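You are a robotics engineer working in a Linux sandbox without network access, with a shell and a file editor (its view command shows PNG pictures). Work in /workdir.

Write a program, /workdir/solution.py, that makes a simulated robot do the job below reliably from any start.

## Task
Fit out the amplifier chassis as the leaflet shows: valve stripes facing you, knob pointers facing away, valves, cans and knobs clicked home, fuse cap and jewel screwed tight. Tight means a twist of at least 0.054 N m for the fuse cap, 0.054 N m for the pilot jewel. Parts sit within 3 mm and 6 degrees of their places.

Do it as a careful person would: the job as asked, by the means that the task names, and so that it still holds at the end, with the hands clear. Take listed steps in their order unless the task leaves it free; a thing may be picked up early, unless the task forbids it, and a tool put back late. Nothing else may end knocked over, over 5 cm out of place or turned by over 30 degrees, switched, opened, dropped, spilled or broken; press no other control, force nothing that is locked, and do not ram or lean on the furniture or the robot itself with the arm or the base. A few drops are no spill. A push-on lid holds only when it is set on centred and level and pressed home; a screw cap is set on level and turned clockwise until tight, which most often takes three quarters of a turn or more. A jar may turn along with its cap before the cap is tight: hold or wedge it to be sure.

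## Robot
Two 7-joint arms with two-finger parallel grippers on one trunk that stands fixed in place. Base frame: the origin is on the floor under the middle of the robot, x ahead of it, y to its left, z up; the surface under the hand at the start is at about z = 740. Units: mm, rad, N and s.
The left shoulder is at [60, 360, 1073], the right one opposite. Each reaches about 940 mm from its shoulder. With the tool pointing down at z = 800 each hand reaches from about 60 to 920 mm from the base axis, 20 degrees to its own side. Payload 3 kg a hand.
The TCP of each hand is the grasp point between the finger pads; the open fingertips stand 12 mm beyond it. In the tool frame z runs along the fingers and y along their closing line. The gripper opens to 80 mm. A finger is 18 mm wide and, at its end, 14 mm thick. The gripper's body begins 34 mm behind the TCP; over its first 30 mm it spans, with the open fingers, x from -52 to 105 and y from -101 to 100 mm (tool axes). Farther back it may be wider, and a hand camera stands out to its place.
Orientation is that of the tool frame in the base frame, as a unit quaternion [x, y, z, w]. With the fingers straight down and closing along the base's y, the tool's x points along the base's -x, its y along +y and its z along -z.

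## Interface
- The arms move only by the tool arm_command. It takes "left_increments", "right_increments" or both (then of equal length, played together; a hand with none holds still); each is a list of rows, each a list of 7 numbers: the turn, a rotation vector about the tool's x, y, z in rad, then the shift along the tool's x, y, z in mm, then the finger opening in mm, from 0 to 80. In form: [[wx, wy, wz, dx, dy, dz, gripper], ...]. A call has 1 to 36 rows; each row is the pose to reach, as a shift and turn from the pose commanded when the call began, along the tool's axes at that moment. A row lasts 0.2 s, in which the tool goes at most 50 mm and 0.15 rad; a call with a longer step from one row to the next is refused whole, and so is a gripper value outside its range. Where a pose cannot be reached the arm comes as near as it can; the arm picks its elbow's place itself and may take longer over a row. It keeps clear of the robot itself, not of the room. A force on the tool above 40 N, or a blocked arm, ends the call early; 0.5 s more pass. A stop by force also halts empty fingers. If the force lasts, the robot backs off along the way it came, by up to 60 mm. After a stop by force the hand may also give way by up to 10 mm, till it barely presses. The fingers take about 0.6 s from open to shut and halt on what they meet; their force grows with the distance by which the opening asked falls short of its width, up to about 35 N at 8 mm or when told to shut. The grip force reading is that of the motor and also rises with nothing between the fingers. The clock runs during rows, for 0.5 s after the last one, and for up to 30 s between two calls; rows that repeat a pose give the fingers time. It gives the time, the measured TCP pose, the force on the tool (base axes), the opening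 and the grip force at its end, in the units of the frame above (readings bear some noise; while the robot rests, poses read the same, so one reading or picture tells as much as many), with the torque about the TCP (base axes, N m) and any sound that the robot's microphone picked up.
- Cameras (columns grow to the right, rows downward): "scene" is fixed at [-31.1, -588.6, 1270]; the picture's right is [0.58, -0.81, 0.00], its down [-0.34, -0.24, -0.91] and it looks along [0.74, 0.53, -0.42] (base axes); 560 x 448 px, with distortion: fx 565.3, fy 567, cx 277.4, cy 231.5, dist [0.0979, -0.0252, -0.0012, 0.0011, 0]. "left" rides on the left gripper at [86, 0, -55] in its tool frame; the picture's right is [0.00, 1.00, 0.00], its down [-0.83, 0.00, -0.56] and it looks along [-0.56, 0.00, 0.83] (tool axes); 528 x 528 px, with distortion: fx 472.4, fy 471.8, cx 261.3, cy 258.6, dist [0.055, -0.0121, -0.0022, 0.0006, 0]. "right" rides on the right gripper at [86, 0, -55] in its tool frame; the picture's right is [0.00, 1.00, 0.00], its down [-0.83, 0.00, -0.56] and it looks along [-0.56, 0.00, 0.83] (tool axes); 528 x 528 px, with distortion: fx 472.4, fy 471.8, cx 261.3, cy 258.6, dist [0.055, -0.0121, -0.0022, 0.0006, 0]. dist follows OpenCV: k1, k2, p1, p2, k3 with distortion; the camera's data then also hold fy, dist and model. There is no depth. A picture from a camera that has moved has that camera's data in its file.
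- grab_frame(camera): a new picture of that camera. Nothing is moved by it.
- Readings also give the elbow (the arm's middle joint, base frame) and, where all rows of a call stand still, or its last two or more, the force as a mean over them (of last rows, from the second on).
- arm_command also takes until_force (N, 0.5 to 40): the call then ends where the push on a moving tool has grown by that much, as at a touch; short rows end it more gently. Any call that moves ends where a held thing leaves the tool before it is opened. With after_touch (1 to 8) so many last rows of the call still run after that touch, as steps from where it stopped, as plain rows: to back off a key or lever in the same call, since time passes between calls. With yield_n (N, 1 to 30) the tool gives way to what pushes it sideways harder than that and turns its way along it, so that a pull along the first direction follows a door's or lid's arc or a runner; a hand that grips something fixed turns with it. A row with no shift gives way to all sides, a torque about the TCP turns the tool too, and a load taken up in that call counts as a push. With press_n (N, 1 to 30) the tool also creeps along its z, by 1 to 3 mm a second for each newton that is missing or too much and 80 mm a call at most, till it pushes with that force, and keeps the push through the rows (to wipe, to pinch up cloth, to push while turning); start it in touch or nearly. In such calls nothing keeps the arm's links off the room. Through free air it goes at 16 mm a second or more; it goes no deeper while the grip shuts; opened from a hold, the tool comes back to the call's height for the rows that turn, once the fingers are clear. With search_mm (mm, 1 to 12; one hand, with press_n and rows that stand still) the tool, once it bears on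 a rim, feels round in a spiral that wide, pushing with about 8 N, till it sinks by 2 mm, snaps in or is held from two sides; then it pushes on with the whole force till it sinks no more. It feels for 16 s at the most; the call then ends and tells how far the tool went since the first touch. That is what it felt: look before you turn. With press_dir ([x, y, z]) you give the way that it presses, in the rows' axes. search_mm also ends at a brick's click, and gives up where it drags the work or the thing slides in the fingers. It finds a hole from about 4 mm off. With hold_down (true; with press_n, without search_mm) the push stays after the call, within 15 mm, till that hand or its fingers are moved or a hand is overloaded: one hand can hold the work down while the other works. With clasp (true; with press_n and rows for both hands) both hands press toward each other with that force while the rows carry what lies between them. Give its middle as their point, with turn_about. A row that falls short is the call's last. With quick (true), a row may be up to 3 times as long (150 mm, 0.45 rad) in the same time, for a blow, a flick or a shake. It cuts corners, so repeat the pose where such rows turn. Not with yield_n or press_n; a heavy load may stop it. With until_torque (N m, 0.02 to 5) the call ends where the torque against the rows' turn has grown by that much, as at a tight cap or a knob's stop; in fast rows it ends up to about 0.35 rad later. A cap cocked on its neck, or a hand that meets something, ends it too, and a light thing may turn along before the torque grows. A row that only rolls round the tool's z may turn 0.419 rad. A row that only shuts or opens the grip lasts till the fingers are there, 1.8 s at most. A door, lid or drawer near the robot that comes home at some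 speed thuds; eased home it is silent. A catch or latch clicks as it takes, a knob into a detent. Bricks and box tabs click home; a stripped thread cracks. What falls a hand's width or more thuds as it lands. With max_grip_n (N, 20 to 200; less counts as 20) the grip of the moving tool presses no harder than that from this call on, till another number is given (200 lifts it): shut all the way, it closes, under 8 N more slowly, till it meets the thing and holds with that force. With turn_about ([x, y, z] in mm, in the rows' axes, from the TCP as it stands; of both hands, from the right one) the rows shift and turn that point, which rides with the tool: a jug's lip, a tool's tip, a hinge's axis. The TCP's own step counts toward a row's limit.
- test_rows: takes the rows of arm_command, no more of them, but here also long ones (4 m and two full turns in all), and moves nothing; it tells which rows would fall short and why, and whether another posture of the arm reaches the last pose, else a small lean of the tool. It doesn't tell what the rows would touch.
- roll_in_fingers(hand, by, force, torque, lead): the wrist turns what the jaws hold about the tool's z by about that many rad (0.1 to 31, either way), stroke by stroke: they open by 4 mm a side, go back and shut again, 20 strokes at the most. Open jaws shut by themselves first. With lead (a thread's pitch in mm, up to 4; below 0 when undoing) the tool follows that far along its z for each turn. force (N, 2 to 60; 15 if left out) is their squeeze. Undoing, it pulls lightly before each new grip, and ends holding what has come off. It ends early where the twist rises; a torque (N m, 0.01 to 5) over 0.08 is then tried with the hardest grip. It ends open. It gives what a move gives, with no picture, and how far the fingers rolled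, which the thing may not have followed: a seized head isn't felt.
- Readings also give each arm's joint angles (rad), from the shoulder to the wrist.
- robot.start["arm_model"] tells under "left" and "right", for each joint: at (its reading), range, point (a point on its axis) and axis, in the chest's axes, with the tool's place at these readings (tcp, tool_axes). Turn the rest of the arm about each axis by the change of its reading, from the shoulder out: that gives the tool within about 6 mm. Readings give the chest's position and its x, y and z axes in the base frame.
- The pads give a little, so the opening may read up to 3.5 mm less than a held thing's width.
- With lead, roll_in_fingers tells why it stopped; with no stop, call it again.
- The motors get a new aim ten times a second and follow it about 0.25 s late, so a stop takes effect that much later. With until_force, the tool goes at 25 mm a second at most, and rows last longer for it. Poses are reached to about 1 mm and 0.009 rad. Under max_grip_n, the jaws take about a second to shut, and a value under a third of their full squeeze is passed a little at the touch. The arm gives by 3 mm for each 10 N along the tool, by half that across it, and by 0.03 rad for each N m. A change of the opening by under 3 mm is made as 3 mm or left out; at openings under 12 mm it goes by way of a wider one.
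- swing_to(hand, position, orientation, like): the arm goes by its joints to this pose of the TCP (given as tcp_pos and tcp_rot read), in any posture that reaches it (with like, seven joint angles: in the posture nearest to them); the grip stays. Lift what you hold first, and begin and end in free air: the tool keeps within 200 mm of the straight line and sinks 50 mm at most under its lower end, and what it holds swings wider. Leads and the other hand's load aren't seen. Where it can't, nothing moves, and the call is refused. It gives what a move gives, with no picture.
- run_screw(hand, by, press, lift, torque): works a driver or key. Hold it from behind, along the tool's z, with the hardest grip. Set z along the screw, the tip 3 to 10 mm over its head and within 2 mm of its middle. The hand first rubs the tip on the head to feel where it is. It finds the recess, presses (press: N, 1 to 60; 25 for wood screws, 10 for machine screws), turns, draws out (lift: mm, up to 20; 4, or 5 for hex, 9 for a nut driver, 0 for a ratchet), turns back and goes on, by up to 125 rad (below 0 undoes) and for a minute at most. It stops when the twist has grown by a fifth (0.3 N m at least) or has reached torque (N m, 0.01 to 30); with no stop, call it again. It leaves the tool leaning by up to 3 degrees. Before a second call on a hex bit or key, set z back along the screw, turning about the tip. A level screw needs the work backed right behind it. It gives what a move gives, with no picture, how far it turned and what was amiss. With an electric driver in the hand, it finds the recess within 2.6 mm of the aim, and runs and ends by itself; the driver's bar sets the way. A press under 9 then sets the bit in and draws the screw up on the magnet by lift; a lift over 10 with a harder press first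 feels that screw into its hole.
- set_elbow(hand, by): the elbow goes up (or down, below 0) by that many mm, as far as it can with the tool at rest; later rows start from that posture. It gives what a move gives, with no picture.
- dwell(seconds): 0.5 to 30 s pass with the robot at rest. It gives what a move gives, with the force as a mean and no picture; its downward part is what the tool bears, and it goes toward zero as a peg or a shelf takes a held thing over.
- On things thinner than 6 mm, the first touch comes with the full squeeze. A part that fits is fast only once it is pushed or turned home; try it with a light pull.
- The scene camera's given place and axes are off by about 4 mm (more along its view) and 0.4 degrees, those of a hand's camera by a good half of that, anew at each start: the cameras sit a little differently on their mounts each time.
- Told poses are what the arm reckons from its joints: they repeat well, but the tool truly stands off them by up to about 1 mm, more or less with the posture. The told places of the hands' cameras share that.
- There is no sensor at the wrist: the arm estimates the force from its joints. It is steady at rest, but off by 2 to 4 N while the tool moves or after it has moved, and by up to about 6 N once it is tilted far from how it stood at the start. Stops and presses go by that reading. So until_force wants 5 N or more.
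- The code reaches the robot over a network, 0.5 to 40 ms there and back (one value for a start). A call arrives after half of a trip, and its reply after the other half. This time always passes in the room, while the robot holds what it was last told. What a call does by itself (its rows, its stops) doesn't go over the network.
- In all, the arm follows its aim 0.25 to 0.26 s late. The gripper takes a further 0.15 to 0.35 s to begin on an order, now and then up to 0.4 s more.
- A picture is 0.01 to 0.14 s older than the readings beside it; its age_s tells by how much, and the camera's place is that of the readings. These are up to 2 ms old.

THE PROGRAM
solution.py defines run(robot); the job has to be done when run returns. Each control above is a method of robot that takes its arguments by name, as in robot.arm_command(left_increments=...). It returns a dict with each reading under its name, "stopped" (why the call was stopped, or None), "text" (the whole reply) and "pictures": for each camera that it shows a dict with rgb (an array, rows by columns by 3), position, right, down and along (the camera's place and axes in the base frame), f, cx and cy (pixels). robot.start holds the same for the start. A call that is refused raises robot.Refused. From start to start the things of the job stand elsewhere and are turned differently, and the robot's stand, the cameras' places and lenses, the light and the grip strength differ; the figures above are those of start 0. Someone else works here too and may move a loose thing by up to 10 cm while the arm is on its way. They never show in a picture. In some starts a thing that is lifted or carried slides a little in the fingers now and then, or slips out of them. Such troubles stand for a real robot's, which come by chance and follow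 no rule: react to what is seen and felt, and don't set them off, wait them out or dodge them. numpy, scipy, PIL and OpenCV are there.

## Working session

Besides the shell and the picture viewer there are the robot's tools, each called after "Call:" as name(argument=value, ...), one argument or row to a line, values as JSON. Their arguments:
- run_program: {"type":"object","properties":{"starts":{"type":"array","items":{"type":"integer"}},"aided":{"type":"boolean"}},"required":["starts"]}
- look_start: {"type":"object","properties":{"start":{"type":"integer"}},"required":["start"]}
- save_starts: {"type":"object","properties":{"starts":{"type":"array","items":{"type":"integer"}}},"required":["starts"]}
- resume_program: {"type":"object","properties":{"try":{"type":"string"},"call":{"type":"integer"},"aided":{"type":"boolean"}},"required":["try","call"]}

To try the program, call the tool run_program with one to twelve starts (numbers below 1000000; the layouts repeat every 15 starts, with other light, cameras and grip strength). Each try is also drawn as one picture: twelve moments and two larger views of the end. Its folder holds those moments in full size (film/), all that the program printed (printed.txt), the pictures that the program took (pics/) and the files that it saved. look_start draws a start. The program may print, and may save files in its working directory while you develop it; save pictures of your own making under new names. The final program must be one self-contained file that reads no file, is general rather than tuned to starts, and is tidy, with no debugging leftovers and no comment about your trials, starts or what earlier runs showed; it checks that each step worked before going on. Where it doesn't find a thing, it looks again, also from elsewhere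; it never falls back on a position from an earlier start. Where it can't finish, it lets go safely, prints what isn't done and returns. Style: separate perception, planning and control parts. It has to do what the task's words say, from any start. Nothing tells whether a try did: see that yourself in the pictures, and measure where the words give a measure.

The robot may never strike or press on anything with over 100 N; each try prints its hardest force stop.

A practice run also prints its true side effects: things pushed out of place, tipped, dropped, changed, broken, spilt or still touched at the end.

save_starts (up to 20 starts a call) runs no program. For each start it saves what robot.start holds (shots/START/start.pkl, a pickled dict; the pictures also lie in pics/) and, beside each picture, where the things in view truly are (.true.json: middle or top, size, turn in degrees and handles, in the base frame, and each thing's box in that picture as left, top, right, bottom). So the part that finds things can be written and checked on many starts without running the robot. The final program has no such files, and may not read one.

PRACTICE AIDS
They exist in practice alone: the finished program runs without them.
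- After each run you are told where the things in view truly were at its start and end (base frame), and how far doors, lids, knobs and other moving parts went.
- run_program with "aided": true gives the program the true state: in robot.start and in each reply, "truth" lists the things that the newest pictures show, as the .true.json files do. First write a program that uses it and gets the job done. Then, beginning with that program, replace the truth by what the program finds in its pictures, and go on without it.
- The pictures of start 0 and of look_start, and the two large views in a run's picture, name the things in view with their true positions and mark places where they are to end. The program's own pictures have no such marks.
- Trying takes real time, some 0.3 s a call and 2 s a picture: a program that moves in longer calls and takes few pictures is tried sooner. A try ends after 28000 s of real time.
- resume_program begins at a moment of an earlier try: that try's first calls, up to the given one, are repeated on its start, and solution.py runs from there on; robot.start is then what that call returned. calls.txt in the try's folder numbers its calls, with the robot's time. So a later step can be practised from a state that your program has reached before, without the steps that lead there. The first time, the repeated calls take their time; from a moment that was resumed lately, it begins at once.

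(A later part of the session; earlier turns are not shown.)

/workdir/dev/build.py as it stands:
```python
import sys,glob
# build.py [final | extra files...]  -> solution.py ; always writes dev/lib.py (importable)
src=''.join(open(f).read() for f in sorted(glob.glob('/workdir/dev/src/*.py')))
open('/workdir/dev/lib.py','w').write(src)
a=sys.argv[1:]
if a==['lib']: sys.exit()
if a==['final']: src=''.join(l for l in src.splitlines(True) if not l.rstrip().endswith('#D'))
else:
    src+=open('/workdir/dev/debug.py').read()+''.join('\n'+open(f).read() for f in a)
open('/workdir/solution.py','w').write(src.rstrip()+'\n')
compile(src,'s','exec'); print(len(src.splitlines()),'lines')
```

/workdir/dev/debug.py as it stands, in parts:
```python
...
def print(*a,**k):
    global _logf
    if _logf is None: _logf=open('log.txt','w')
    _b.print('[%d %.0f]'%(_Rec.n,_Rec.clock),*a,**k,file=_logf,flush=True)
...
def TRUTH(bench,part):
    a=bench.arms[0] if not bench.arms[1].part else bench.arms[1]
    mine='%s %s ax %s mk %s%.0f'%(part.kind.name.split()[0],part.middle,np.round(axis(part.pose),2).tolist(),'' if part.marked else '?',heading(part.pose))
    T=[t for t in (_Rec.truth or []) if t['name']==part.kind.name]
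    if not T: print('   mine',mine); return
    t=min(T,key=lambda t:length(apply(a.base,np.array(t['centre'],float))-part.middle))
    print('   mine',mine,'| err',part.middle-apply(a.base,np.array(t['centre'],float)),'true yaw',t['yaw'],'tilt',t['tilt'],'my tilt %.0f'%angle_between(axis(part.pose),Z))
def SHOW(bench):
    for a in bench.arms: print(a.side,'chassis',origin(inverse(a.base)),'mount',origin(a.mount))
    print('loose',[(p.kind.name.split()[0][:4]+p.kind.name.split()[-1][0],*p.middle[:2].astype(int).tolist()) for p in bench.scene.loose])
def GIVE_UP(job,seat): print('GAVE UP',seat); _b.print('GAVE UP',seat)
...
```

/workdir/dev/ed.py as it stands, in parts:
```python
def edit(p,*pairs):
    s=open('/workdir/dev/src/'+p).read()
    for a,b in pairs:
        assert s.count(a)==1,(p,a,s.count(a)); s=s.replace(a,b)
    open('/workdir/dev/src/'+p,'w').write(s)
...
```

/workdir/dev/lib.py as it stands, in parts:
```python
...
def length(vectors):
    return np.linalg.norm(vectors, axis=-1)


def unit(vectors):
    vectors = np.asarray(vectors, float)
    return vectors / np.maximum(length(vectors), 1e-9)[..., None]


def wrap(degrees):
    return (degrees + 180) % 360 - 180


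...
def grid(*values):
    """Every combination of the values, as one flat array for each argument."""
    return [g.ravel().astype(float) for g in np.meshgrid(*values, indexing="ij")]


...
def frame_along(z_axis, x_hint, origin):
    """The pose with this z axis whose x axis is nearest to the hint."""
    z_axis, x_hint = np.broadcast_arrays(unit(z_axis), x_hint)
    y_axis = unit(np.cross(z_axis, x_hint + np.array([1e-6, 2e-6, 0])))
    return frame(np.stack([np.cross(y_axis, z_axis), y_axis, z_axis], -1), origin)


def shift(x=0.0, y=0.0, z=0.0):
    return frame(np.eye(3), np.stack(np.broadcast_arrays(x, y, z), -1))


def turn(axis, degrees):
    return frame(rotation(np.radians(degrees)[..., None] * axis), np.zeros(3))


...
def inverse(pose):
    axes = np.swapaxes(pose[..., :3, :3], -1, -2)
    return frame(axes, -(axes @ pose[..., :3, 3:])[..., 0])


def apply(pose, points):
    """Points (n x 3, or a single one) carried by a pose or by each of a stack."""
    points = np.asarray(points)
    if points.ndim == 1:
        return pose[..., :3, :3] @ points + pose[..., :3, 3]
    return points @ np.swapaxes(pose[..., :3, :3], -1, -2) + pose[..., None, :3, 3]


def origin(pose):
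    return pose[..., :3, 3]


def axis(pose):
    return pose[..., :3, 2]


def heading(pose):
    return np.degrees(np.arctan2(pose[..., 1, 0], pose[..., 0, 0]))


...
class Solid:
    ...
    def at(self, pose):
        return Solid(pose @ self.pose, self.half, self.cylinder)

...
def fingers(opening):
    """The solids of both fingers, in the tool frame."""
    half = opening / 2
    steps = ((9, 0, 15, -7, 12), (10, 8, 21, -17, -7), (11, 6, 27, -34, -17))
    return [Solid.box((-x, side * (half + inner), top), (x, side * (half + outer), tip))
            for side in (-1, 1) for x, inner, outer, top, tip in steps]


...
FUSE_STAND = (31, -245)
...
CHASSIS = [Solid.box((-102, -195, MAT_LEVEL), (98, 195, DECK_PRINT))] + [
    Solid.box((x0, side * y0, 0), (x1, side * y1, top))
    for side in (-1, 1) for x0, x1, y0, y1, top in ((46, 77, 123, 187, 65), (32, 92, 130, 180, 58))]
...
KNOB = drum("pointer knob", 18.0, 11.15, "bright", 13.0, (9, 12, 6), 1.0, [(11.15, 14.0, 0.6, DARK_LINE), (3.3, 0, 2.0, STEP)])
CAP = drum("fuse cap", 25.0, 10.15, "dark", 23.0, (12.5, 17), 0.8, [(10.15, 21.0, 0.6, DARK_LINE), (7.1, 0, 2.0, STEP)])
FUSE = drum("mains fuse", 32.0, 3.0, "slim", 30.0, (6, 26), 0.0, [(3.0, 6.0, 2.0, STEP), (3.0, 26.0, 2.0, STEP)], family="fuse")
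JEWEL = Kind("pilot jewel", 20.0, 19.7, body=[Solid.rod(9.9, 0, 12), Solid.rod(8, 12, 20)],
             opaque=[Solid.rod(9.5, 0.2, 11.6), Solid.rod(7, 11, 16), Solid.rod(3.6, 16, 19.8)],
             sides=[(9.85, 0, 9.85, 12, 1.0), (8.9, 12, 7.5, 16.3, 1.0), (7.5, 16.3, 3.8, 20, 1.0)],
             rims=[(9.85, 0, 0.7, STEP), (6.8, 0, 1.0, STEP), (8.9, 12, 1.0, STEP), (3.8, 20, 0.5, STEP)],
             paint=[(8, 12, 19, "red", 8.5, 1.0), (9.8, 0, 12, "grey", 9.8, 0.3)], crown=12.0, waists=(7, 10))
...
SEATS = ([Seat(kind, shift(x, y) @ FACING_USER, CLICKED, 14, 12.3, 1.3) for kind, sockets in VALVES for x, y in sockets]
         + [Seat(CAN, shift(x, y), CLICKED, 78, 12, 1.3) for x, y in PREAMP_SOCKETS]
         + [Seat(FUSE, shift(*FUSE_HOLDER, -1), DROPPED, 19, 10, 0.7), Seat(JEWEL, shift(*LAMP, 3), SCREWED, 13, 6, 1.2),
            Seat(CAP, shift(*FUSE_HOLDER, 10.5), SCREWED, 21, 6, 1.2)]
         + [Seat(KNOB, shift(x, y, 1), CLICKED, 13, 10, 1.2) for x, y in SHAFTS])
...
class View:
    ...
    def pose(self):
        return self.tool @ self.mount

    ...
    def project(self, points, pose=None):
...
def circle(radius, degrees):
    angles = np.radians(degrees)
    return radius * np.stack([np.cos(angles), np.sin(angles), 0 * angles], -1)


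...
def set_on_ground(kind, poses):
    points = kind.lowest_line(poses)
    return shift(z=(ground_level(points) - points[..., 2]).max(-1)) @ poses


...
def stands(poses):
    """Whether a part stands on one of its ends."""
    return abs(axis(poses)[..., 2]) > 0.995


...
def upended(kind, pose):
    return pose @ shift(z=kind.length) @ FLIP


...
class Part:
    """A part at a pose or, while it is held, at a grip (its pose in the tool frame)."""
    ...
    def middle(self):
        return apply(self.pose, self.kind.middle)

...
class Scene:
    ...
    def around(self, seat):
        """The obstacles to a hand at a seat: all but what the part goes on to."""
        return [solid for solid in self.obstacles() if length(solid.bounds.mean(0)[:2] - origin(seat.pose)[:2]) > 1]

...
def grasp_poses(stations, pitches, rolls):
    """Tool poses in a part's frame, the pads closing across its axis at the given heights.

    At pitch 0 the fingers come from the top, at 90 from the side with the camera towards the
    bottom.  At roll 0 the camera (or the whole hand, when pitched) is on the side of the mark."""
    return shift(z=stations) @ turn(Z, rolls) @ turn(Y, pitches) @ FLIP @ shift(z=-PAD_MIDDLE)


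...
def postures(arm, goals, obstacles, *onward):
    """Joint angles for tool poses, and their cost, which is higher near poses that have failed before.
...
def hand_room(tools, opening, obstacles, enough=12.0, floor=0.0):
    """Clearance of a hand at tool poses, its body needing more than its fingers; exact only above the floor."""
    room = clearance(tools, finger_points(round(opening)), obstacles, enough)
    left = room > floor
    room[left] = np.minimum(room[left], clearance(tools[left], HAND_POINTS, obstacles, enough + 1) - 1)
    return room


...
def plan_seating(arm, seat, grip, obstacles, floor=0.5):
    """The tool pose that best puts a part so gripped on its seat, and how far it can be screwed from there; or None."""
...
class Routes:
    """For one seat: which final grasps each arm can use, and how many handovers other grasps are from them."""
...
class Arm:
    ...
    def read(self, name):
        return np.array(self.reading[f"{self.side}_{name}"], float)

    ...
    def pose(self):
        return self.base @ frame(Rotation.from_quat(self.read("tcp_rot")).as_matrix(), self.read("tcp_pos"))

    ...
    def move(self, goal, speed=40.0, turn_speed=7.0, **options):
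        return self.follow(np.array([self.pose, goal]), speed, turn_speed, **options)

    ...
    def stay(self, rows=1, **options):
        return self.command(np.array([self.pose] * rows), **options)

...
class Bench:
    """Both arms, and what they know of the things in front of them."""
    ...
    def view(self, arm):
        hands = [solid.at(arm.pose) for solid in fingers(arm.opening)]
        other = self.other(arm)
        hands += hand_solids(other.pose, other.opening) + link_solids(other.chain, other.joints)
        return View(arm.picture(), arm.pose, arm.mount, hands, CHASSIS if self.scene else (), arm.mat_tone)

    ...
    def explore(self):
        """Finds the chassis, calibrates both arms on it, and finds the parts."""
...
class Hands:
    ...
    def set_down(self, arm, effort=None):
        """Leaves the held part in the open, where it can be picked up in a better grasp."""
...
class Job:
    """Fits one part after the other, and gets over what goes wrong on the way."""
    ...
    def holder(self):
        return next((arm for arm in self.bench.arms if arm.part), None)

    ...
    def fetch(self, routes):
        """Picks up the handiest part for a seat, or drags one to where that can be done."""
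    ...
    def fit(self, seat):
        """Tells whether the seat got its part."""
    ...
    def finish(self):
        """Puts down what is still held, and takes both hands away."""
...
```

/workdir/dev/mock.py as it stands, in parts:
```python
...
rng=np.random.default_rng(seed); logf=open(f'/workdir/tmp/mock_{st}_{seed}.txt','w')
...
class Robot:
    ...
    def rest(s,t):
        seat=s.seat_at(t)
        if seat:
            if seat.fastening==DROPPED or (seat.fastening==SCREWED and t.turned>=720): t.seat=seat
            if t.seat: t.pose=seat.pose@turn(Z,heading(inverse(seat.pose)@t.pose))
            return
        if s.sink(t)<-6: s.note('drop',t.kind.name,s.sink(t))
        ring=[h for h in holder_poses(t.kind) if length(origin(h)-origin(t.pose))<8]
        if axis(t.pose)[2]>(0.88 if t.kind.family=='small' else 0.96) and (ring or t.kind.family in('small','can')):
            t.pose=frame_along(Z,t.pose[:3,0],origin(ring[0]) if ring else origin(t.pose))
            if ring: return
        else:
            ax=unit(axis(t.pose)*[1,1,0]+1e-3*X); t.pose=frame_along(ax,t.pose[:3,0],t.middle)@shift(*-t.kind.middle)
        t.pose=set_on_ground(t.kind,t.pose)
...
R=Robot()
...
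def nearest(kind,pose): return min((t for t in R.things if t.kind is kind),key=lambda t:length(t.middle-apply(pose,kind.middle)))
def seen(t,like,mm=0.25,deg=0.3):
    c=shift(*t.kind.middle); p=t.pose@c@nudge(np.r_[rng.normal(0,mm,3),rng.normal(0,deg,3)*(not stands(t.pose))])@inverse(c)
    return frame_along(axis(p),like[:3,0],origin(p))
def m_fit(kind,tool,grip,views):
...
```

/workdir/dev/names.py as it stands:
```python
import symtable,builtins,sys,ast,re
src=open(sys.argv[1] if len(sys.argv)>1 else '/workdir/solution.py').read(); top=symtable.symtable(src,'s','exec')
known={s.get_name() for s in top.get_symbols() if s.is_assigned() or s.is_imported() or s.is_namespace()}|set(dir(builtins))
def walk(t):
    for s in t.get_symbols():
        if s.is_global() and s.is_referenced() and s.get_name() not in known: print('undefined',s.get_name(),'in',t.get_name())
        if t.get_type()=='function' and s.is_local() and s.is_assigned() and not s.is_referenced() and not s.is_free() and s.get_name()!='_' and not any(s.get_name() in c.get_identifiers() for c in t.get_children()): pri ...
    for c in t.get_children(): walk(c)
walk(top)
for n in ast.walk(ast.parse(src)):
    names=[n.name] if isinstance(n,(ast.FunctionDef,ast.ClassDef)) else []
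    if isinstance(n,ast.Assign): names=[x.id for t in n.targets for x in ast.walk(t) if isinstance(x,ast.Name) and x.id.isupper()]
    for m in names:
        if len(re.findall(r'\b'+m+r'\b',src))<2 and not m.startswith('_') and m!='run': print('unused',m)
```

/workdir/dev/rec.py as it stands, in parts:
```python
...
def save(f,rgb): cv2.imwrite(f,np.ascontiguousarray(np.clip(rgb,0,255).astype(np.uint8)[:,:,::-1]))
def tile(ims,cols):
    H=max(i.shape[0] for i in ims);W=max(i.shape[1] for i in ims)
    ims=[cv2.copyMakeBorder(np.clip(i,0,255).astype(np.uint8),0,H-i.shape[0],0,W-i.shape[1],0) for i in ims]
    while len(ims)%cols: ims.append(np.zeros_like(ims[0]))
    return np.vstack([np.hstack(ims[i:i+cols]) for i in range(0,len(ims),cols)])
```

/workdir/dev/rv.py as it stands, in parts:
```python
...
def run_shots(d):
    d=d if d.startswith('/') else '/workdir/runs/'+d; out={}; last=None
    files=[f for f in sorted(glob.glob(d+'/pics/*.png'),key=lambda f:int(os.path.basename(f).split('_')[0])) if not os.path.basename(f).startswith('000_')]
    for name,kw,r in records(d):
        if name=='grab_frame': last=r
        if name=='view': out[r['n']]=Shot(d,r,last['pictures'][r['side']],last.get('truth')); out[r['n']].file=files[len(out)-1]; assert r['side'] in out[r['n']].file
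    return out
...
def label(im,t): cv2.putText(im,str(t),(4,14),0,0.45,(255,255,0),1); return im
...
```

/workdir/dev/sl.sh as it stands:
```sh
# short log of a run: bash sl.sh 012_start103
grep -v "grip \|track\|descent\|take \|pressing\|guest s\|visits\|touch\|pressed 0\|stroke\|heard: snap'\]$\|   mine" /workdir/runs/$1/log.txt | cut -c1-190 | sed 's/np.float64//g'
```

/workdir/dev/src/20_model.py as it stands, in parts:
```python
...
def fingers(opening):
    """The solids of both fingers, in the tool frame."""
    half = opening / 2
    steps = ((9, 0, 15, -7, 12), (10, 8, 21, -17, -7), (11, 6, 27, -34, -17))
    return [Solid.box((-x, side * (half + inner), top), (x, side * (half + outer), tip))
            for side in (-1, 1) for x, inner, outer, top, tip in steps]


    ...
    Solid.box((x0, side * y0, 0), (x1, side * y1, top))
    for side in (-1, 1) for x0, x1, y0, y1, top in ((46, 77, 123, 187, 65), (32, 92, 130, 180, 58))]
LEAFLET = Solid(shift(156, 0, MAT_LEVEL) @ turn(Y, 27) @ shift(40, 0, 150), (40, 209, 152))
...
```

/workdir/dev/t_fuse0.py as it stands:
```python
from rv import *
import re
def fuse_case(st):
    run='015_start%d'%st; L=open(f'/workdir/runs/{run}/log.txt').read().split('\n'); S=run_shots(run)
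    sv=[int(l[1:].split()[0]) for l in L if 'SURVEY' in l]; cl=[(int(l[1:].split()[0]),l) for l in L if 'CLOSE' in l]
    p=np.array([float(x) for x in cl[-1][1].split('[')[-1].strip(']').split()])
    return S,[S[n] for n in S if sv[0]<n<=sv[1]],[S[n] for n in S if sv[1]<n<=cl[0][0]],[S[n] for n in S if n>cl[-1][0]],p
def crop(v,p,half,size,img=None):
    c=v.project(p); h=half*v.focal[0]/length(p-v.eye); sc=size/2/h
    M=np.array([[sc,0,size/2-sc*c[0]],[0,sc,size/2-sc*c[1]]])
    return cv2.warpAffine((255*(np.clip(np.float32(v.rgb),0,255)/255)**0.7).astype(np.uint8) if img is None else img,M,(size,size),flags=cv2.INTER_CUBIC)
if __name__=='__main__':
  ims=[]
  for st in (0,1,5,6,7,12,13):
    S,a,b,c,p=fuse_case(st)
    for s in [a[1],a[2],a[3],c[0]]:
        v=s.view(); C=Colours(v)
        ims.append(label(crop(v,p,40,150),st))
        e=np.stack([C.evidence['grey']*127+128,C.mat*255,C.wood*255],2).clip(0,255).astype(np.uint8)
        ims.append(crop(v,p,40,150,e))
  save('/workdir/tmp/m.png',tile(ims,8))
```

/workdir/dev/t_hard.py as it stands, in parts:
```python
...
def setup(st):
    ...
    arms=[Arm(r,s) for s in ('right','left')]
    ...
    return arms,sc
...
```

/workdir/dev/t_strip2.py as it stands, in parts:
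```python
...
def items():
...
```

```bash
cd /workdir/dev; export OMP_NUM_THREADS=1; python3 - <<'E'
s=open('mock.py').read()
s=s.replace("""def seen(t,like,mm=0.25,deg=0.3):
""","""def seen(t,like,mm=0.25,deg=0.3):
    if t.kind is FUSE and axis(t.pose)@axis(like)<-0.5: t.pose=upended(FUSE,t.pose); t.by={k:upended(FUSE,g) for k,g in t.by.items()}
""")
s=s.replace("""        if axis(t.pose)[2]>(0.88""","""        if axis(t.pose)[2]<-0.88 and t.kind.family=='small': t.pose=frame_along(-Z,t.pose[:3,0],origin(t.pose))
        elif axis(t.pose)[2]>(0.88""")
open('mock.py','w').write(s)
E
cat > mock_drop.sh <<'E'
# mock_drop.sh LAYOUT SEED : fuse lying near its stand
export OMP_NUM_THREADS=1
KEEP='np.array([31,-245])' EXEC='p=FUSE_STAND+circle(rng.uniform(24,40),rng.uniform(0,360))[:2]; h=rng.uniform(0,360); keep.pose=set_on_ground(FUSE,shift(*p)@turn(Z,h)@turn(Y,90)@shift(z=-16)); print(keep.middle,round(h),end=" ")' python3 mock.py $1 $2
E
cat > mock_head.sh <<'E'
export OMP_NUM_THREADS=1
KEEP='np.array([999,999])+(([t.middle[:2] for t in R.things if t.kind is '$3' and stands(t.pose)][0])-999)' EXEC='keep.pose=upended(keep.kind,keep.pose); print(keep.kind.name,keep.middle,end=" ")' python3 mock.py $1 $2
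E
(for i in 1 2 3 4 5 6 7 8; do bash mock_drop.sh 0 $i; done) > /tmp/a.txt 2>&1 & (for i in 1 2 3 4; do bash mock_head.sh $i 9 KNOB;  bash mock_head.sh $i 10 CAP; done) > /tmp/b.txt 2>&1; wait; cat /tmp/a.txt /tmp/b.txt
```

```text
[   9.6 -230.   -50. ] 73 0 1 seated 10/10 sim 165 cpu 14 calls 98 pics 34 elbows 3 MB 162 {}
[  14.9 -281.   -50. ] 141 0 2 seated 10/10 sim 152 cpu 17 calls 89 pics 34 elbows 2 MB 162 {}
[  14.  -267.9  -50. ] 251 0 3 seated 10/10 sim 148 cpu 15 calls 89 pics 34 elbows 2 MB 162 {}
[  66.6 -262.   -50. ] 64 0 4 seated 10/10 sim 134 cpu 8 calls 86 pics 32 elbows 3 MB 162 {}
[   0.8 -243.7  -50. ] 244 0 5 seated 10/10 sim 154 cpu 15 calls 89 pics 34 elbows 2 MB 162 {}
[  37.5 -221.1  -50. ] 306 0 6 seated 10/10 sim 181 cpu 16 calls 97 pics 34 elbows 3 MB 162 {}
[  41.6 -283.5  -50. ] 224 0 7 seated 10/10 sim 140 cpu 9 calls 86 pics 32 elbows 3 MB 162 {}
[   7.4 -260.2  -50. ] 218 0 8 seated 10/10 sim 168 cpu 14 calls 95 pics 34 elbows 2 MB 162 {}
pointer knob [  72.3 -352.7  -44. ] 1 9 seated 16/16 sim 223 cpu 19 calls 135 pics 44 elbows 5 MB 161 {}
fuse cap [ -29.2 -265.2  -40.5] 1 10 seated 12/12 sim 504 cpu 51 calls 306 pics 64 elbows 3 MB 161 {}
pointer knob [-108.4 -347.7  -44. ] 2 9 seated 16/16 sim 238 cpu 21 calls 137 pics 44 elbows 7 MB 162 {}
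fuse cap [  51.9 -391.3  -52.5] 2 10 seated 12/12 sim 400 cpu 30 calls 249 pics 49 elbows 3 MB 162 {}
pointer knob [-126.8 -365.4  -44. ] 3 9 seated 16/16 sim 225 cpu 15 calls 136 pics 44 elbows 6 MB 162 {}
fuse cap [   9.1 -363.2  -40.5] 3 10 seated 12/12 sim 497 cpu 52 calls 308 pics 64 elbows 6 MB 162 {}
pointer knob [-158.2 -342.6  -44. ] 4 9 seated 16/16 sim 231 cpu 19 calls 137 pics 44 elbows 8 MB 162 {}
fuse cap [-136.  -110.4  -40.5] 4 10 seated 12/12 sim 398 cpu 27 calls 235 pics 44 elbows 7 MB 162 {}
```

```bash
cd /workdir/dev; grep -h "PICK\|DRAG\|visits\|:" ../tmp/mock_0_1.txt ../tmp/mock_0_6.txt  | cut -c1-150; echo; grep -h "PICK\|DRAG\|visits\|:" ../tmp/mock_1_9.txt ../tmp/mock_1_10.txt | cut -c1-150; grep -c stroke ../tmp/mock_1_10.txt;  grep stroke ../tmp/mock_1_10.txt | head -3
```

```text
[54 85] PICK None
[54 85] DRAG ('right', array([   6.1, -237.5,  -34.5]), array([   5. , -257.9,  -34.5]))
[66 116] PICK ('right', 's6 p90 r163', np.float64(15.0), 'cost 7.1 effort 1.2')
[74 126] visits ['s30 p0 r60', 's30 p0 r-120', 's30 p0 r150']
[98 165] Not done: pilot jewel at (-72, -150), fuse cap at (-10, -150), pointer knob at (-72, 155), pointer knob at (-72, 97), pointer knob at (-72, 3
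[53 86] PICK None
[53 86] DRAG ('right', array([  45.7, -227.7,  -35.8]), array([  85.6, -326.3,  -35.8]))
[65 129] PICK ('right', 's26 p90 r107', np.float64(20.0), 'cost 5.2 effort 1.2')
[73 138] visits ['s2 p180 r150', 's2 p180 r60', 's2 p180 r-30']
[97 181] Not done: pilot jewel at (-72, -150), fuse cap at (-10, -150), pointer knob at (-72, 155), pointer knob at (-72, 97), pointer knob at (-72, 3

[55 84] PICK ('right', 's5 p-160 r-30', np.float64(36.3), 'cost 8.0 effort 5.2')
[74 116] PICK ('right', 's9 p-90 r-84', np.float64(36.3), 'cost 6.3 effort 4.0')
[93 148] PICK ('right', 's15 p-62 r-85', np.float64(36.3), 'cost 5.9 effort 2.0')
[113 181] PICK ('left', 's13 p0 r180', np.float64(36.3), 'cost 1.4 effort 0.0')
[130 214] pressed 0 to 0.1 ['heard: snap'] [0. 0. 0.]
[55 84] PICK ('right', 's2 p-144 r-30', np.float64(34.3), 'cost 7.3 effort 4.6')
[74 117] PICK ('right', 's18 p-75 r-71', np.float64(34.3), 'cost 5.6 effort 2.5')
[93 156] PICK ('right', 's23 p0 r180', np.float64(34.3), 'cost 3.0 effort 1.5')
[112 187] PICK ('right', 's23 p0 r-150', np.float64(34.3), 'cost 3.0 effort 1.5')
[131 217] PICK ('right', 's23 p0 r90', np.float64(34.3), 'cost 3.0 effort 1.5')
[150 247] PICK ('right', 's23 p0 r90', np.float64(34.3), 'cost 3.0 effort 1.5')
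[170 279] PICK ('right', 's23 p0 r-90', np.float64(34.3), 'cost 3.0 effort 1.5')
[189 314] PICK ('right', 's23 p0 r-90', np.float64(34.3), 'cost 3.0 effort 1.5')
[306 504] Not done: pointer knob at (-72, 155), pointer knob at (-72, 97), pointer knob at (-72, 39), pointer knob at (-72, -19)
25
[204 335] stroke from 0 tight False [0. 0. 0.] []
[208 342] stroke from 30 tight False [0. 0. 0.] []
[212 348] stroke from 60 tight False [0. 0. 0.] []
```

```bash
cd /workdir/dev; export OMP_NUM_THREADS=1; bash sl.sh 014_start113 | awk '/===== pilot/,/===== pointer/' | head -50; cat > t_capseat.py <<'E'
from t_hard import *
from state import oname
arms,sc=setup(1); sc.fitted={s:Part(s.kind,s.pose) for s in SEATS[:11]}; sc.loose=[]
for seat in SEATS[10:12]:
  ob=sc.around(seat); kind=seat.kind
  if kind is JEWEL: ob=[s for s in ob]
  for st in (kind.crown,kind.crown+2,kind.crown+4):
    grip=inverse(grasp_poses(np.array([st]),np.array([0.]),np.array([0.]))[0]); yaws=np.arange(0,360,10.)
    tools=seat.pose@turn(Z,yaws)@inverse(grip)
    print(kind.name,st,'cam az',wrap(heading(tools[0])))
    for op in (8,12):
        print('  room',op,hand_room(tools,kind.width+op,ob,8).round().astype(int).tolist())
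    for a in arms: 
        print('  ',a.side,np.minimum(postures(a,tools,ob,shift(z=seat.entry+25)@tools)[1],9).round().astype(int).tolist(),[ (r and r[1]) for r in (plan_seating(a,seat,grip,ob),plan_seating(a,seat,grip,ob,2))])
E
python3 t_capseat.py
```

```text
[543 916] ===== pilot jewel at (-72, -150)
[545 921] elbow right rise 12 off [0.15, -0.01, -0.12, -0.0, -0.07, 0.01, 0.07] moved [0.49, 0.16]
[547 927] elbow left rise 14 off [-0.19, 0.01, 0.19, -0.0, -0.17, 0.01, 0.11] moved [0.71, 0.11]
[550 934] elbow left rise 17 off [-0.28, 0.04, 0.37, -0.01, -0.27, 0.05, 0.15] moved [0.65, 0.28]
[551 934] PICK ('left', 's12 p0 r30', (33.7), 'cost 1.6 effort 0.0')
[554 940] elbow left rise 10 off [-0.4, 0.05, 0.4, -0.01, -0.39, 0.04, 0.26] moved [1.07, 0.0]
[563 948] elbow left rise 8 off [-0.43, 0.05, 0.44, -0.01, -0.38, 0.04, 0.25] moved [0.46, 0.0]
[624 1072] SEATED pilot jewel at (-72, -150) agree 0.66 off [-0.4  0.2  0.3] tilt 0.3 yaw 0.0
[624 1072] ===== fuse cap at (-10, -150)
[628 1082] elbow left rise 22 off [-0.29, 0.05, 0.4, -0.01, -0.39, 0.04, 0.19] moved [1.17, 0.0]
[629 1082] PICK ('left', 's23 p0 r30', (34.3), 'cost 1.1 effort 0.0')
[631 1086] elbow left rise 10 off [-0.29, 0.05, 0.4, -0.01, -0.39, 0.04, 0.2] moved [0.1, 0.0]
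[651 1112] elbow left rise 9 off [-0.29, 0.05, 0.39, -0.01, -0.38, 0.04, 0.19] moved [0.45, 0.2]
[652 1112] PICK ('left', 's23 p0 r30', (34.3), 'cost 1.2 effort 0.0')
[654 1117] elbow left rise 9 off [-0.29, 0.05, 0.39, -0.01, -0.38, 0.04, 0.19] moved [0.14, 0.0]
[676 1142] PICK ('left', 's23 p0 r30', (34.3), 'cost 1.1 effort 0.0')
[698 1170] PICK ('left', 's23 p0 r30', (34.3), 'cost 1.1 effort 0.0')
[721 1198] PICK ('left', 's23 p0 r30', (34.3), 'cost 1.1 effort 0.0')
[742 1226] PICK ('left', 's23 p0 r30', (34.3), 'cost 1.1 effort 0.0')
[765 1254] PICK ('left', 's23 p0 r30', (34.3), 'cost 1.1 effort 0.0')
[787 1282] PICK ('left', 's23 p0 r30', (34.3), 'cost 1.1 effort 0.0')
[798 1302] elbow left rise 11 off [0.05, -0.0, -0.07, -0.0, 0.05, 0.01, -0.02] moved [1.44, 0.48]
[906 1468] SEATED fuse cap at (-10, -150) agree 0.56 off [-0.3 -0.1 -0.3] tilt 0.3 yaw -0.0
[906 1468] ===== pointer knob at (-72, 155)
pilot jewel 12.0 cam az 0.0
  room 8 [7, 7, 7, 7, 2, -8, -8, -4, -1, 1, -1, 0, 7, -4, -7, -6, -8, 7, 7, 7, 7, 7, 7, 7, 6, 0, -1, 1, -1, 0, 7, -4, -7, -6, -8, 7]
  room 12 [7, 7, 7, 7, 2, -8, -8, -4, -1, 1, -1, 0, 7, -4, -7, -6, -8, 7, 7, 7, 7, 7, 7, 7, 6, 0, -1, 1, -1, 0, 7, -4, -7, -6, -8, 7]
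   right [1, 1, 1, 1, 2, 2, 9, 9, 9, 9, 1, 1, 1, 1, 0, 0, 0, 0, 0, 0, 0, 0, 0, 0, 0, 0, 0, 0, 0, 1, 1, 1, 1, 1, 1, 1] [60, 60]
   left [1, 1, 1, 1, 0, 0, 0, 0, 0, 0, 0, 0, 0, 0, 0, 0, 0, 0, 0, 0, 0, 0, 1, 1, 9, 9, 9, 9, 9, 2, 1, 1, 1, 1, 1, 1] [60, 60]
pilot jewel 14.0 cam az 0.0
  room 8 [8, 8, 8, 8, 2, -7, -6, -4, -1, 1, -1, 0, 8, -4, -7, -6, -8, 7, 8, 8, 8, 8, 8, 8, 6, 0, -1, 1, -1, 0, 8, -4, -7, -6, -8, 7]
  room 12 [8, 8, 8, 8, 2, -7, -6, -4, -1, 1, -1, 0, 8, -4, -7, -6, -8, 7, 8, 8, 8, 8, 8, 8, 6, 0, -1, 1, -1, 0, 8, -4, -7, -6, -8, 7]
   right [1, 1, 1, 1, 2, 2, 9, 9, 9, 9, 1, 1, 1, 1, 0, 0, 0, 0, 0, 0, 0, 0, 0, 0, 0, 0, 0, 0, 0, 1, 1, 1, 1, 1, 1, 1] [60, 60]
   left [1, 1, 1, 1, 0, 0, 0, 0, 0, 0, 0, 0, 0, 0, 0, 0, 0, 0, 0, 0, 0, 0, 1, 1, 9, 9, 9, 9, 9, 2, 1, 1, 1, 1, 1, 1] [60, 60]
pilot jewel 16.0 cam az 0.0
  room 8 [8, 8, 8, 8, 2, -7, -6, -4, -1, 1, -1, 0, 8, -4, -7, -6, -8, 7, 8, 8, 8, 8, 8, 8, 6, 0, -1, 1, -1, 0, 8, -4, -7, -6, -8, 7]
  room 12 [8, 8, 8, 8, 2, -7, -6, -4, -1, 1, -1, 0, 8, -4, -7, -6, -8, 7, 8, 8, 8, 8, 8, 8, 6, 0, -1, 1, -1, 0, 8, -4, -7, -6, -8, 7]
   right [1, 1, 1, 1, 2, 2, 9, 9, 9, 9, 1, 1, 1, 1, 0, 0, 0, 0, 0, 0, 0, 0, 0, 0, 0, 0, 0, 0, 0, 1, 1, 1, 1, 1, 1, 1] [60, 60]
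   left [1, 1, 1, 1, 0, 0, 0, 0, 0, 0, 0, 0, 0, 0, 0, 0, 0, 0, 0, 0, 0, 0, 1, 1, 9, 9, 9, 9, 9, 2, 1, 1, 1, 1, 1, 1] [60, 60]
fuse cap 23.0 cam az 0.0
  room 8 [-13, -13, -5, -9, -16, -17, -1, 0, 0, -4, 0, 0, -12, -11, -12, -8, -5, -13, -13, -13, -5, 8, 5, 4, 1, 0, 0, 1, 0, 0, -12, -11, -12, -8, -5, -13]
  room 12 [-13, -13, -5, -9, -16, -17, -1, -2, -2, -1, -2, -2, -1, -11, -12, -8, -5, -13, -13, -13, -5, 8, 5, 2, -1, -2, -2, -1, -2, -2, -1, -11, -12, -8, -5, -13]
   right [1, 1, 1, 1, 2, 9, 9, 9, 9, 9, 1, 1, 1, 0, 0, 0, 0, 0, 0, 0, 0, 0, 0, 0, 0, 0, 0, 0, 0, 0, 0, 1, 1, 1, 1, 1] [None, None]
   left [1, 1, 1, 1, 0, 0, 0, 0, 0, 0, 0, 0, 0, 0, 0, 0, 0, 0, 0, 0, 0, 0, 1, 1, 1, 9, 9, 9, 9, 2, 1, 1, 1, 1, 1, 1] [None, None]
fuse cap 25.0 cam az 0.0
  room 8 [-13, -13, -5, -9, -16, -17, -1, 0, 0, -3, 0, 0, -12, -11, -12, -8, -5, -12, -12, -12, -5, 8, 7, 4, 1, 0, 0, 1, 0, 0, -12, -11, -12, -8, -5, -13]
  room 12 [-13, -13, -5, -9, -16, -17, -1, -2, -2, -1, -2, -2, -1, -11, -12, -8, -5, -12, -12, -12, -5, 8, 6, 2, -1, -2, -2, -1, -2, -2, -1, -11, -12, -8, -5, -13]
   right [1, 1, 1, 1, 2, 9, 9, 9, 9, 9, 1, 1, 1, 0, 0, 0, 0, 0, 0, 0, 0, 0, 0, 0, 0, 0, 0, 0, 0, 0, 0, 1, 1, 1, 1, 1] [None, None]
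   left [1, 1, 1, 1, 0, 0, 0, 0, 0, 0, 0, 0, 0, 0, 0, 0, 0, 0, 0, 0, 0, 0, 1, 1, 1, 9, 9, 9, 9, 2, 1, 1, 1, 1, 1, 1] [None, None]
fuse cap 27.0 cam az 0.0
  room 8 [-11, -11, -5, -9, -16, -16, -1, 0, 0, -2, 0, 0, -12, -11, -12, -8, -5, -10, -10, -10, -5, 8, 7, 4, 1, 0, 0, 1, 0, 0, -12, -11, -12, -8, -5, -11]
  room 12 [-11, -11, -5, -9, -16, -16, 0, 0, 0, 0, 0, 0, 0, -11, -12, -8, -5, -10, -10, -10, -5, 8, 6, 2, -1, 0, 0, 0, 0, 0, 0, -11, -12, -8, -5, -11]
   right [1, 1, 1, 1, 2, 9, 9, 9, 9, 9, 1, 1, 1, 0, 0, 0, 0, 0, 0, 0, 0, 0, 0, 0, 0, 0, 0, 0, 0, 0, 0, 1, 1, 1, 1, 1] [None, None]
   left [1, 1, 1, 1, 0, 0, 0, 0, 0, 0, 0, 0, 0, 0, 0, 0, 0, 0, 0, 0, 0, 0, 1, 1, 1, 9, 9, 9, 9, 2, 1, 1, 1, 1, 1, 1] [None, None]
```

```bash
cd /workdir/dev; export OMP_NUM_THREADS=1; cat > t_fing.py <<'E'
from t_fuse0 import *
def wire(im,v,solid,M,col):
    h=solid.half; C=np.stack(grid([-1,1],[-1,1],[-1,1]),-1); U=v.project(apply(solid.pose,C*h))@M[:,:2].T+M[:,2]
    for i in range(8):
        for j in range(i):
            if abs(C[i]-C[j]).sum()==2: cv2.line(im,tuple((U[i]*16).astype(int)),tuple((U[j]*16).astype(int)),col,1,cv2.LINE_AA,4)
def shot(v,p,half,size,solids,col=(0,255,0)):
    c=v.project(p); h=half*v.focal[0]/length(p-v.eye); sc=size/2/h; M=np.array([[sc,0,size/2-sc*c[0]],[0,sc,size/2-sc*c[1]]]); im=crop(v,p,half,size)
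    for s in solids: wire(im,v,s,M,col)
    return im
if __name__=='__main__':
  C=[]
  for run in sorted(glob.glob('/workdir/runs/014*')):
    for n,s in run_shots(run).items():
        T,op=s.other; eye=origin(s.tool@s.mount); p=apply(T,np.array([0,0,-12.])); d=length(eye-p); c=abs(unit(eye-p)@T[:3,0])
        if d<230 and c>0.8 and unit(p-eye)@axis(s.tool@s.mount)>0.93: C.append((-c,run,n))
  ims=[]
  for c,run,n in sorted(C)[:40:7]:
    s=run_shots(run)[n]; v=s.view(); T,op=s.other
    ims.append(label(shot(v,apply(T,np.array([0,0,-12.])),55,400,[f.at(T) for f in fingers(op)]),'%s %d %.2f'%(run[-3:],n,c)))
  save('/workdir/tmp/m.png',tile(ims,3))
E
rm -f ../tmp/m.png; python3 t_fing.py
```

```text
(no output)
```

View /workdir/tmp/m.png

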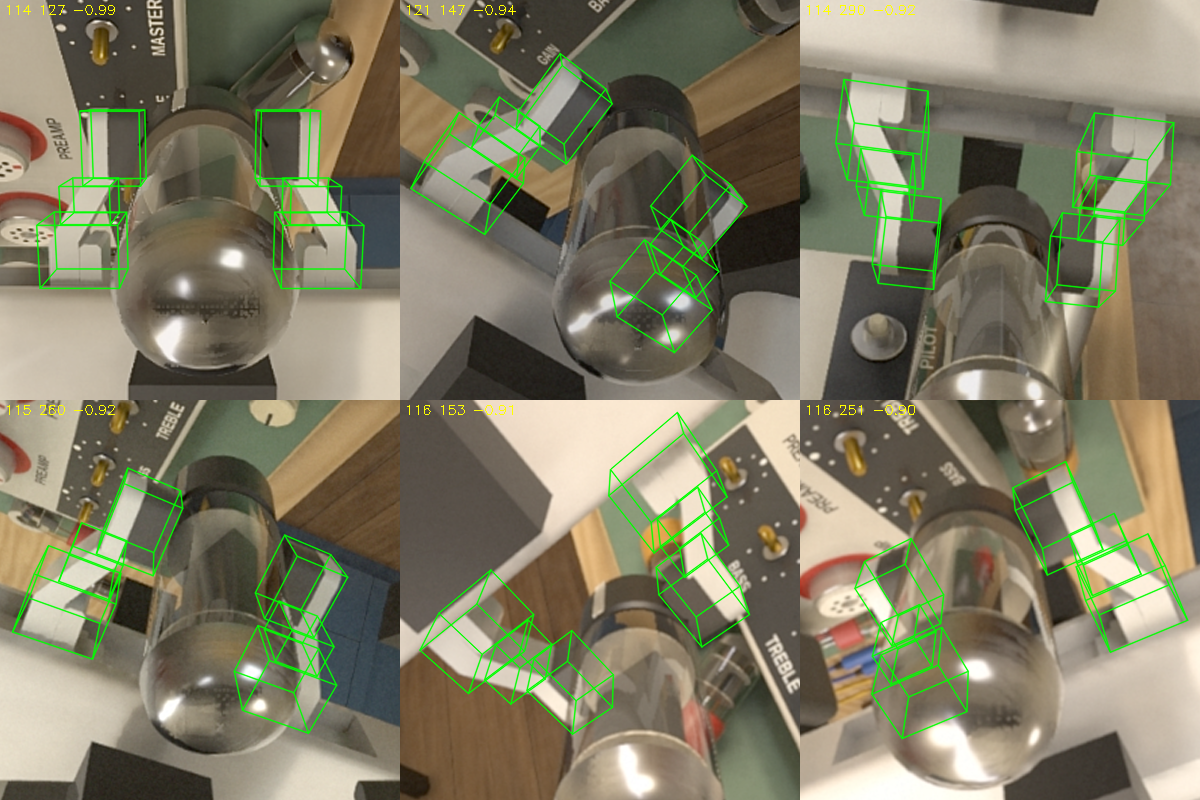

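```bash
cd /workdir/dev; export OMP_NUM_THREADS=1; cat > t_trafo.py <<'E'
from t_fing import *
C=[]
for run in sorted(glob.glob('/workdir/runs/014*')):
    for n,s in run_shots(run).items():
        eye=origin(s.tool@s.mount); p=np.array([45,-155,50.]); d=length(eye-p)
        if n>20 and d<260 and unit(p-eye)@axis(s.tool@s.mount)>0.93: C.append((abs(eye[0]-32),abs(eye[2]-58),d,run,n))
ims=[]
for c in sorted(C)[:9:3]+sorted(C,key=lambda c:c[1])[:9:3]:
    s=run_shots(c[3])[c[4]]; v=s.view()
    ims.append(label(shot(v,np.array([45,-155,45.]),55,400,CHASSIS[1:3]),'%s %d %s'%(c[3][-3:],c[4],v.eye.round())))
save('/workdir/tmp/m.png',tile(ims,3))
E
rm -f ../tmp/m.png; python3 t_trafo.py
```

```text
(no output)
```

View /workdir/tmp/m.png

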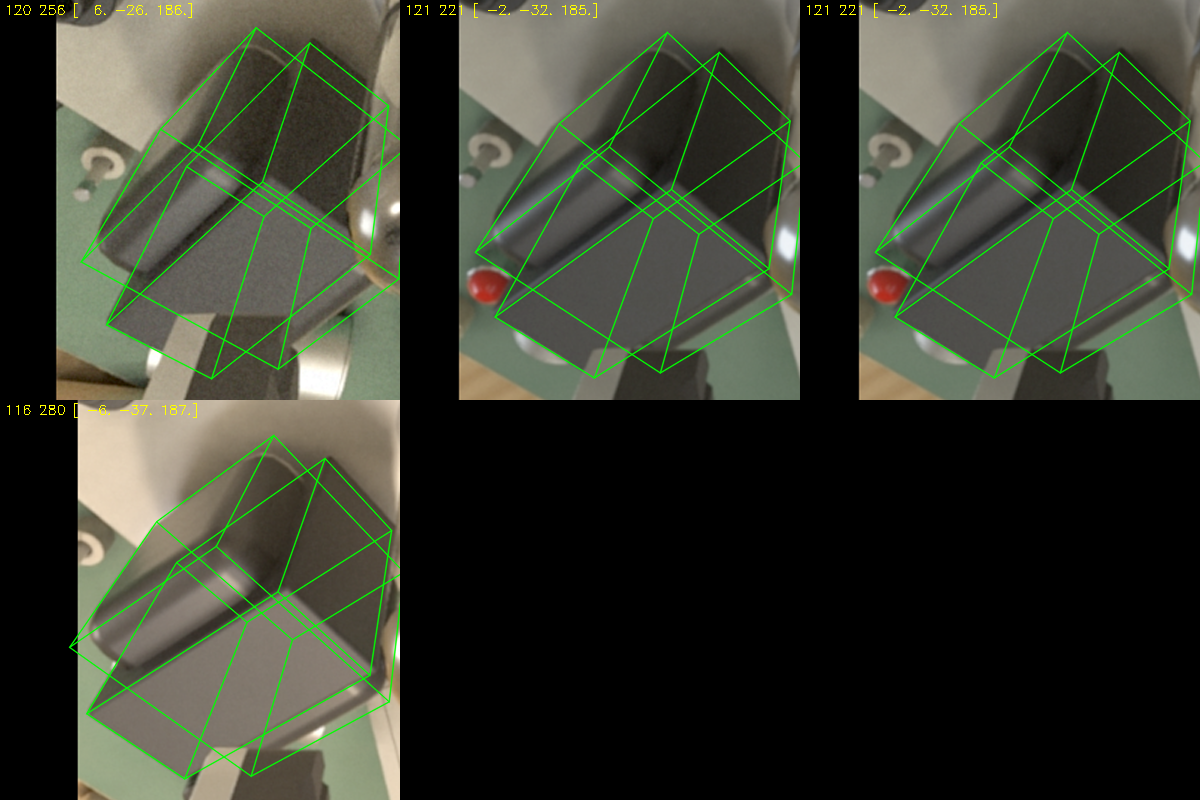

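```bash
cd /workdir/dev; export OMP_NUM_THREADS=1; cat > /tmp/e.py <<'E'
from ed import *
edit('20_model.py',("(10, 8, 21, -17, -7), (11, 6, 27, -34, -17))","(10, 8, 21, -17, -7), (10, 8, 23, -22, -17), (11, 6, 25.5, -34, -22))"),
("(32, 92, 130, 180, 58)","(33, 91, 130, 180, 55)"))
E
PYTHONPATH=. python3 /tmp/e.py; python3 build.py lib; cat > t_capseat.py <<'E'
from t_hard import *
rng=np.random.default_rng(0)
from collections import Counter
for st in (0,1,3,5,8,11):
  arms,sc=setup(st); sc.loose=[]
  for k in (9,10,11,12,15):
    sc.fitted={s:Part(s.kind,s.pose) for s in SEATS[:k]}; seat=SEATS[k]; ob=sc.around(seat); kind=seat.kind
    if k>11: continue
    out=[]
    for a in arms:
        R=[]
        for i in range(12):
            grip=inverse(grasp_poses(np.array([kind.crown+rng.normal(0,1.2)*(i>0)]),np.array([rng.normal(0,2.)*(i>0)]),np.array([rng.uniform(0,360)]))[0])
            r=plan_seating(a,seat,grip,ob); R.append(r and (r[1],int(heading(r[0])%360//20*20)))
        out.append(dict(Counter(R)))
    print(st,kind.name,Routes(arms,seat,ob).usable['left'][0],out)
E
python3 t_capseat.py
```

```text
0 mains fuse True [{(0, 200): 12}, {(0, 200): 12}]
0 pilot jewel True [{(60, 220): 12}, {(60, 220): 12}]
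0 fuse cap True [{(60, 260): 10, (60, 280): 1, (30, 220): 1}, {(30, 220): 10, (30, 240): 2}]
1 mains fuse True [{(0, 200): 11, (0, 20): 1}, {(0, 200): 12}]
1 pilot jewel True [{(60, 220): 12}, {(60, 220): 12}]
1 fuse cap True [{(60, 260): 8, (60, 280): 4}, {(30, 220): 11, None: 1}]
3 mains fuse True [{(0, 200): 12}, {(0, 200): 11, None: 1}]
3 pilot jewel True [{(60, 220): 12}, {(60, 220): 12}]
3 fuse cap True [{(60, 260): 8, (60, 280): 4}, {(30, 220): 12}]
5 mains fuse True [{(0, 200): 12}, {(0, 200): 12}]
5 pilot jewel True [{(60, 220): 12}, {(60, 220): 12}]
5 fuse cap True [{(60, 260): 8, (60, 280): 4}, {(30, 220): 12}]
8 mains fuse True [{(0, 200): 12}, {(0, 200): 12}]
8 pilot jewel True [{(60, 220): 12}, {(60, 220): 12}]
8 fuse cap True [{(60, 260): 4, (60, 280): 8}, {(30, 220): 11, (30, 240): 1}]
11 mains fuse True [{(0, 200): 11, (0, 320): 1}, {(0, 200): 12}]
11 pilot jewel True [{(60, 220): 12}, {(60, 220): 12}]
11 fuse cap True [{(60, 260): 10, (60, 280): 1, (30, 220): 1}, {(30, 220): 12}]
```

```bash
cd /workdir/dev; export OMP_NUM_THREADS=1; cat > exp6.py <<'E'

# ---- recovery from a dropped fuse and from upended small parts
def _run(robot):
    bench=Bench(robot); bench.explore(); job=Job(bench); SHOW(bench); rng=np.random.default_rng(int(abs(robot.start['right_tcp_pos'][0])*10))
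    scene=job.scene; around=scene.around; scene.around=lambda seat: around(seat)+[s.at(q.pose) for q in SEATS[:9] for s in q.kind.body]
    kind=KNOB if rng.random()<0.55 else CAP; seat=[s for s in SEATS if s.kind is kind][0]; routes=Routes(bench.arms,seat,scene.around(seat))
    inspect,plan=bench.inspect,job.plan_pick; focus=[None]
    parts=[p for p in scene.loose if p.kind is kind]
    def only(part,routes): return plan(part,routes) if part.kind is not kind or length(part.middle-focus[0])<45 else None
    def reversed_(arm,part):
        p=inspect(arm,part); TRUTH(bench,p); p.pose=upended(kind,p.pose); p.marked=False; return p
    let_go=job.hands.let_go
    def noting(arm,*a):
        p=let_go(arm,*a)
        if p.kind is kind: focus[0]=p.middle
        return p
    job.hands.let_go=noting
    if parts:
        focus[0]=min(parts,key=lambda p:getattr(plan(p,routes),'cost',99)-3*(not stands(p.pose))).middle; job.plan_pick=only; bench.inspect=reversed_; read=Part.read_mark
        for _ in range(10):
            try:
                if job.holder:
                    part=job.holder.part; job.hands.set_down(job.holder,routes.effort); print('LEFT',np.round(axis(part.pose),2).tolist())
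                    if axis(part.pose)[2]>0.85: break
                else: job.fetch(routes)
            except Trouble as t: print('trouble',t)
        bench.inspect=inspect
    fr=Routes(bench.arms,SEATS[9],scene.around(SEATS[9]))
    for _ in range(4):
        try:
            if not job.holder: job.fetch(fr)
        except Trouble as t: print('trouble',t)
    if job.holder:
        arm=job.holder; arm.move(shift(*rng.normal(0,14,2)+[0,-8],-15)@arm.pose@turn(Y,-25),10); job.hands.let_go(arm); arm.stay(5); print('DROPPED')
    for s in (SEATS[9],seat):
        if not job.fit(s): GIVE_UP(job,s); job.finish()
    job.finish()
LIMIT=900
E
python3 build.py exp6.py; python3 names.py
```

```text
2655 lines
unused local half in fingers
unused local steps in fingers
unused local spots in response
unused local pins in find_chassis
unused local mount in misfit
unused local placed in misfit
unused local flank in measure
unused local middle in measure
unused local points in measure_mat_tone
unused local wanted in find_parts
unused local depth in update
unused local squarely in read_mark
unused local covered in update
unused local point in plan_looks
unused local elbow in link_solids
unused local tried in __init__
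unused local free in free_drags
unused local t0 in raise_elbow
unused local distance in inspect
unused local cam in GRIP
unused local read in _run
```

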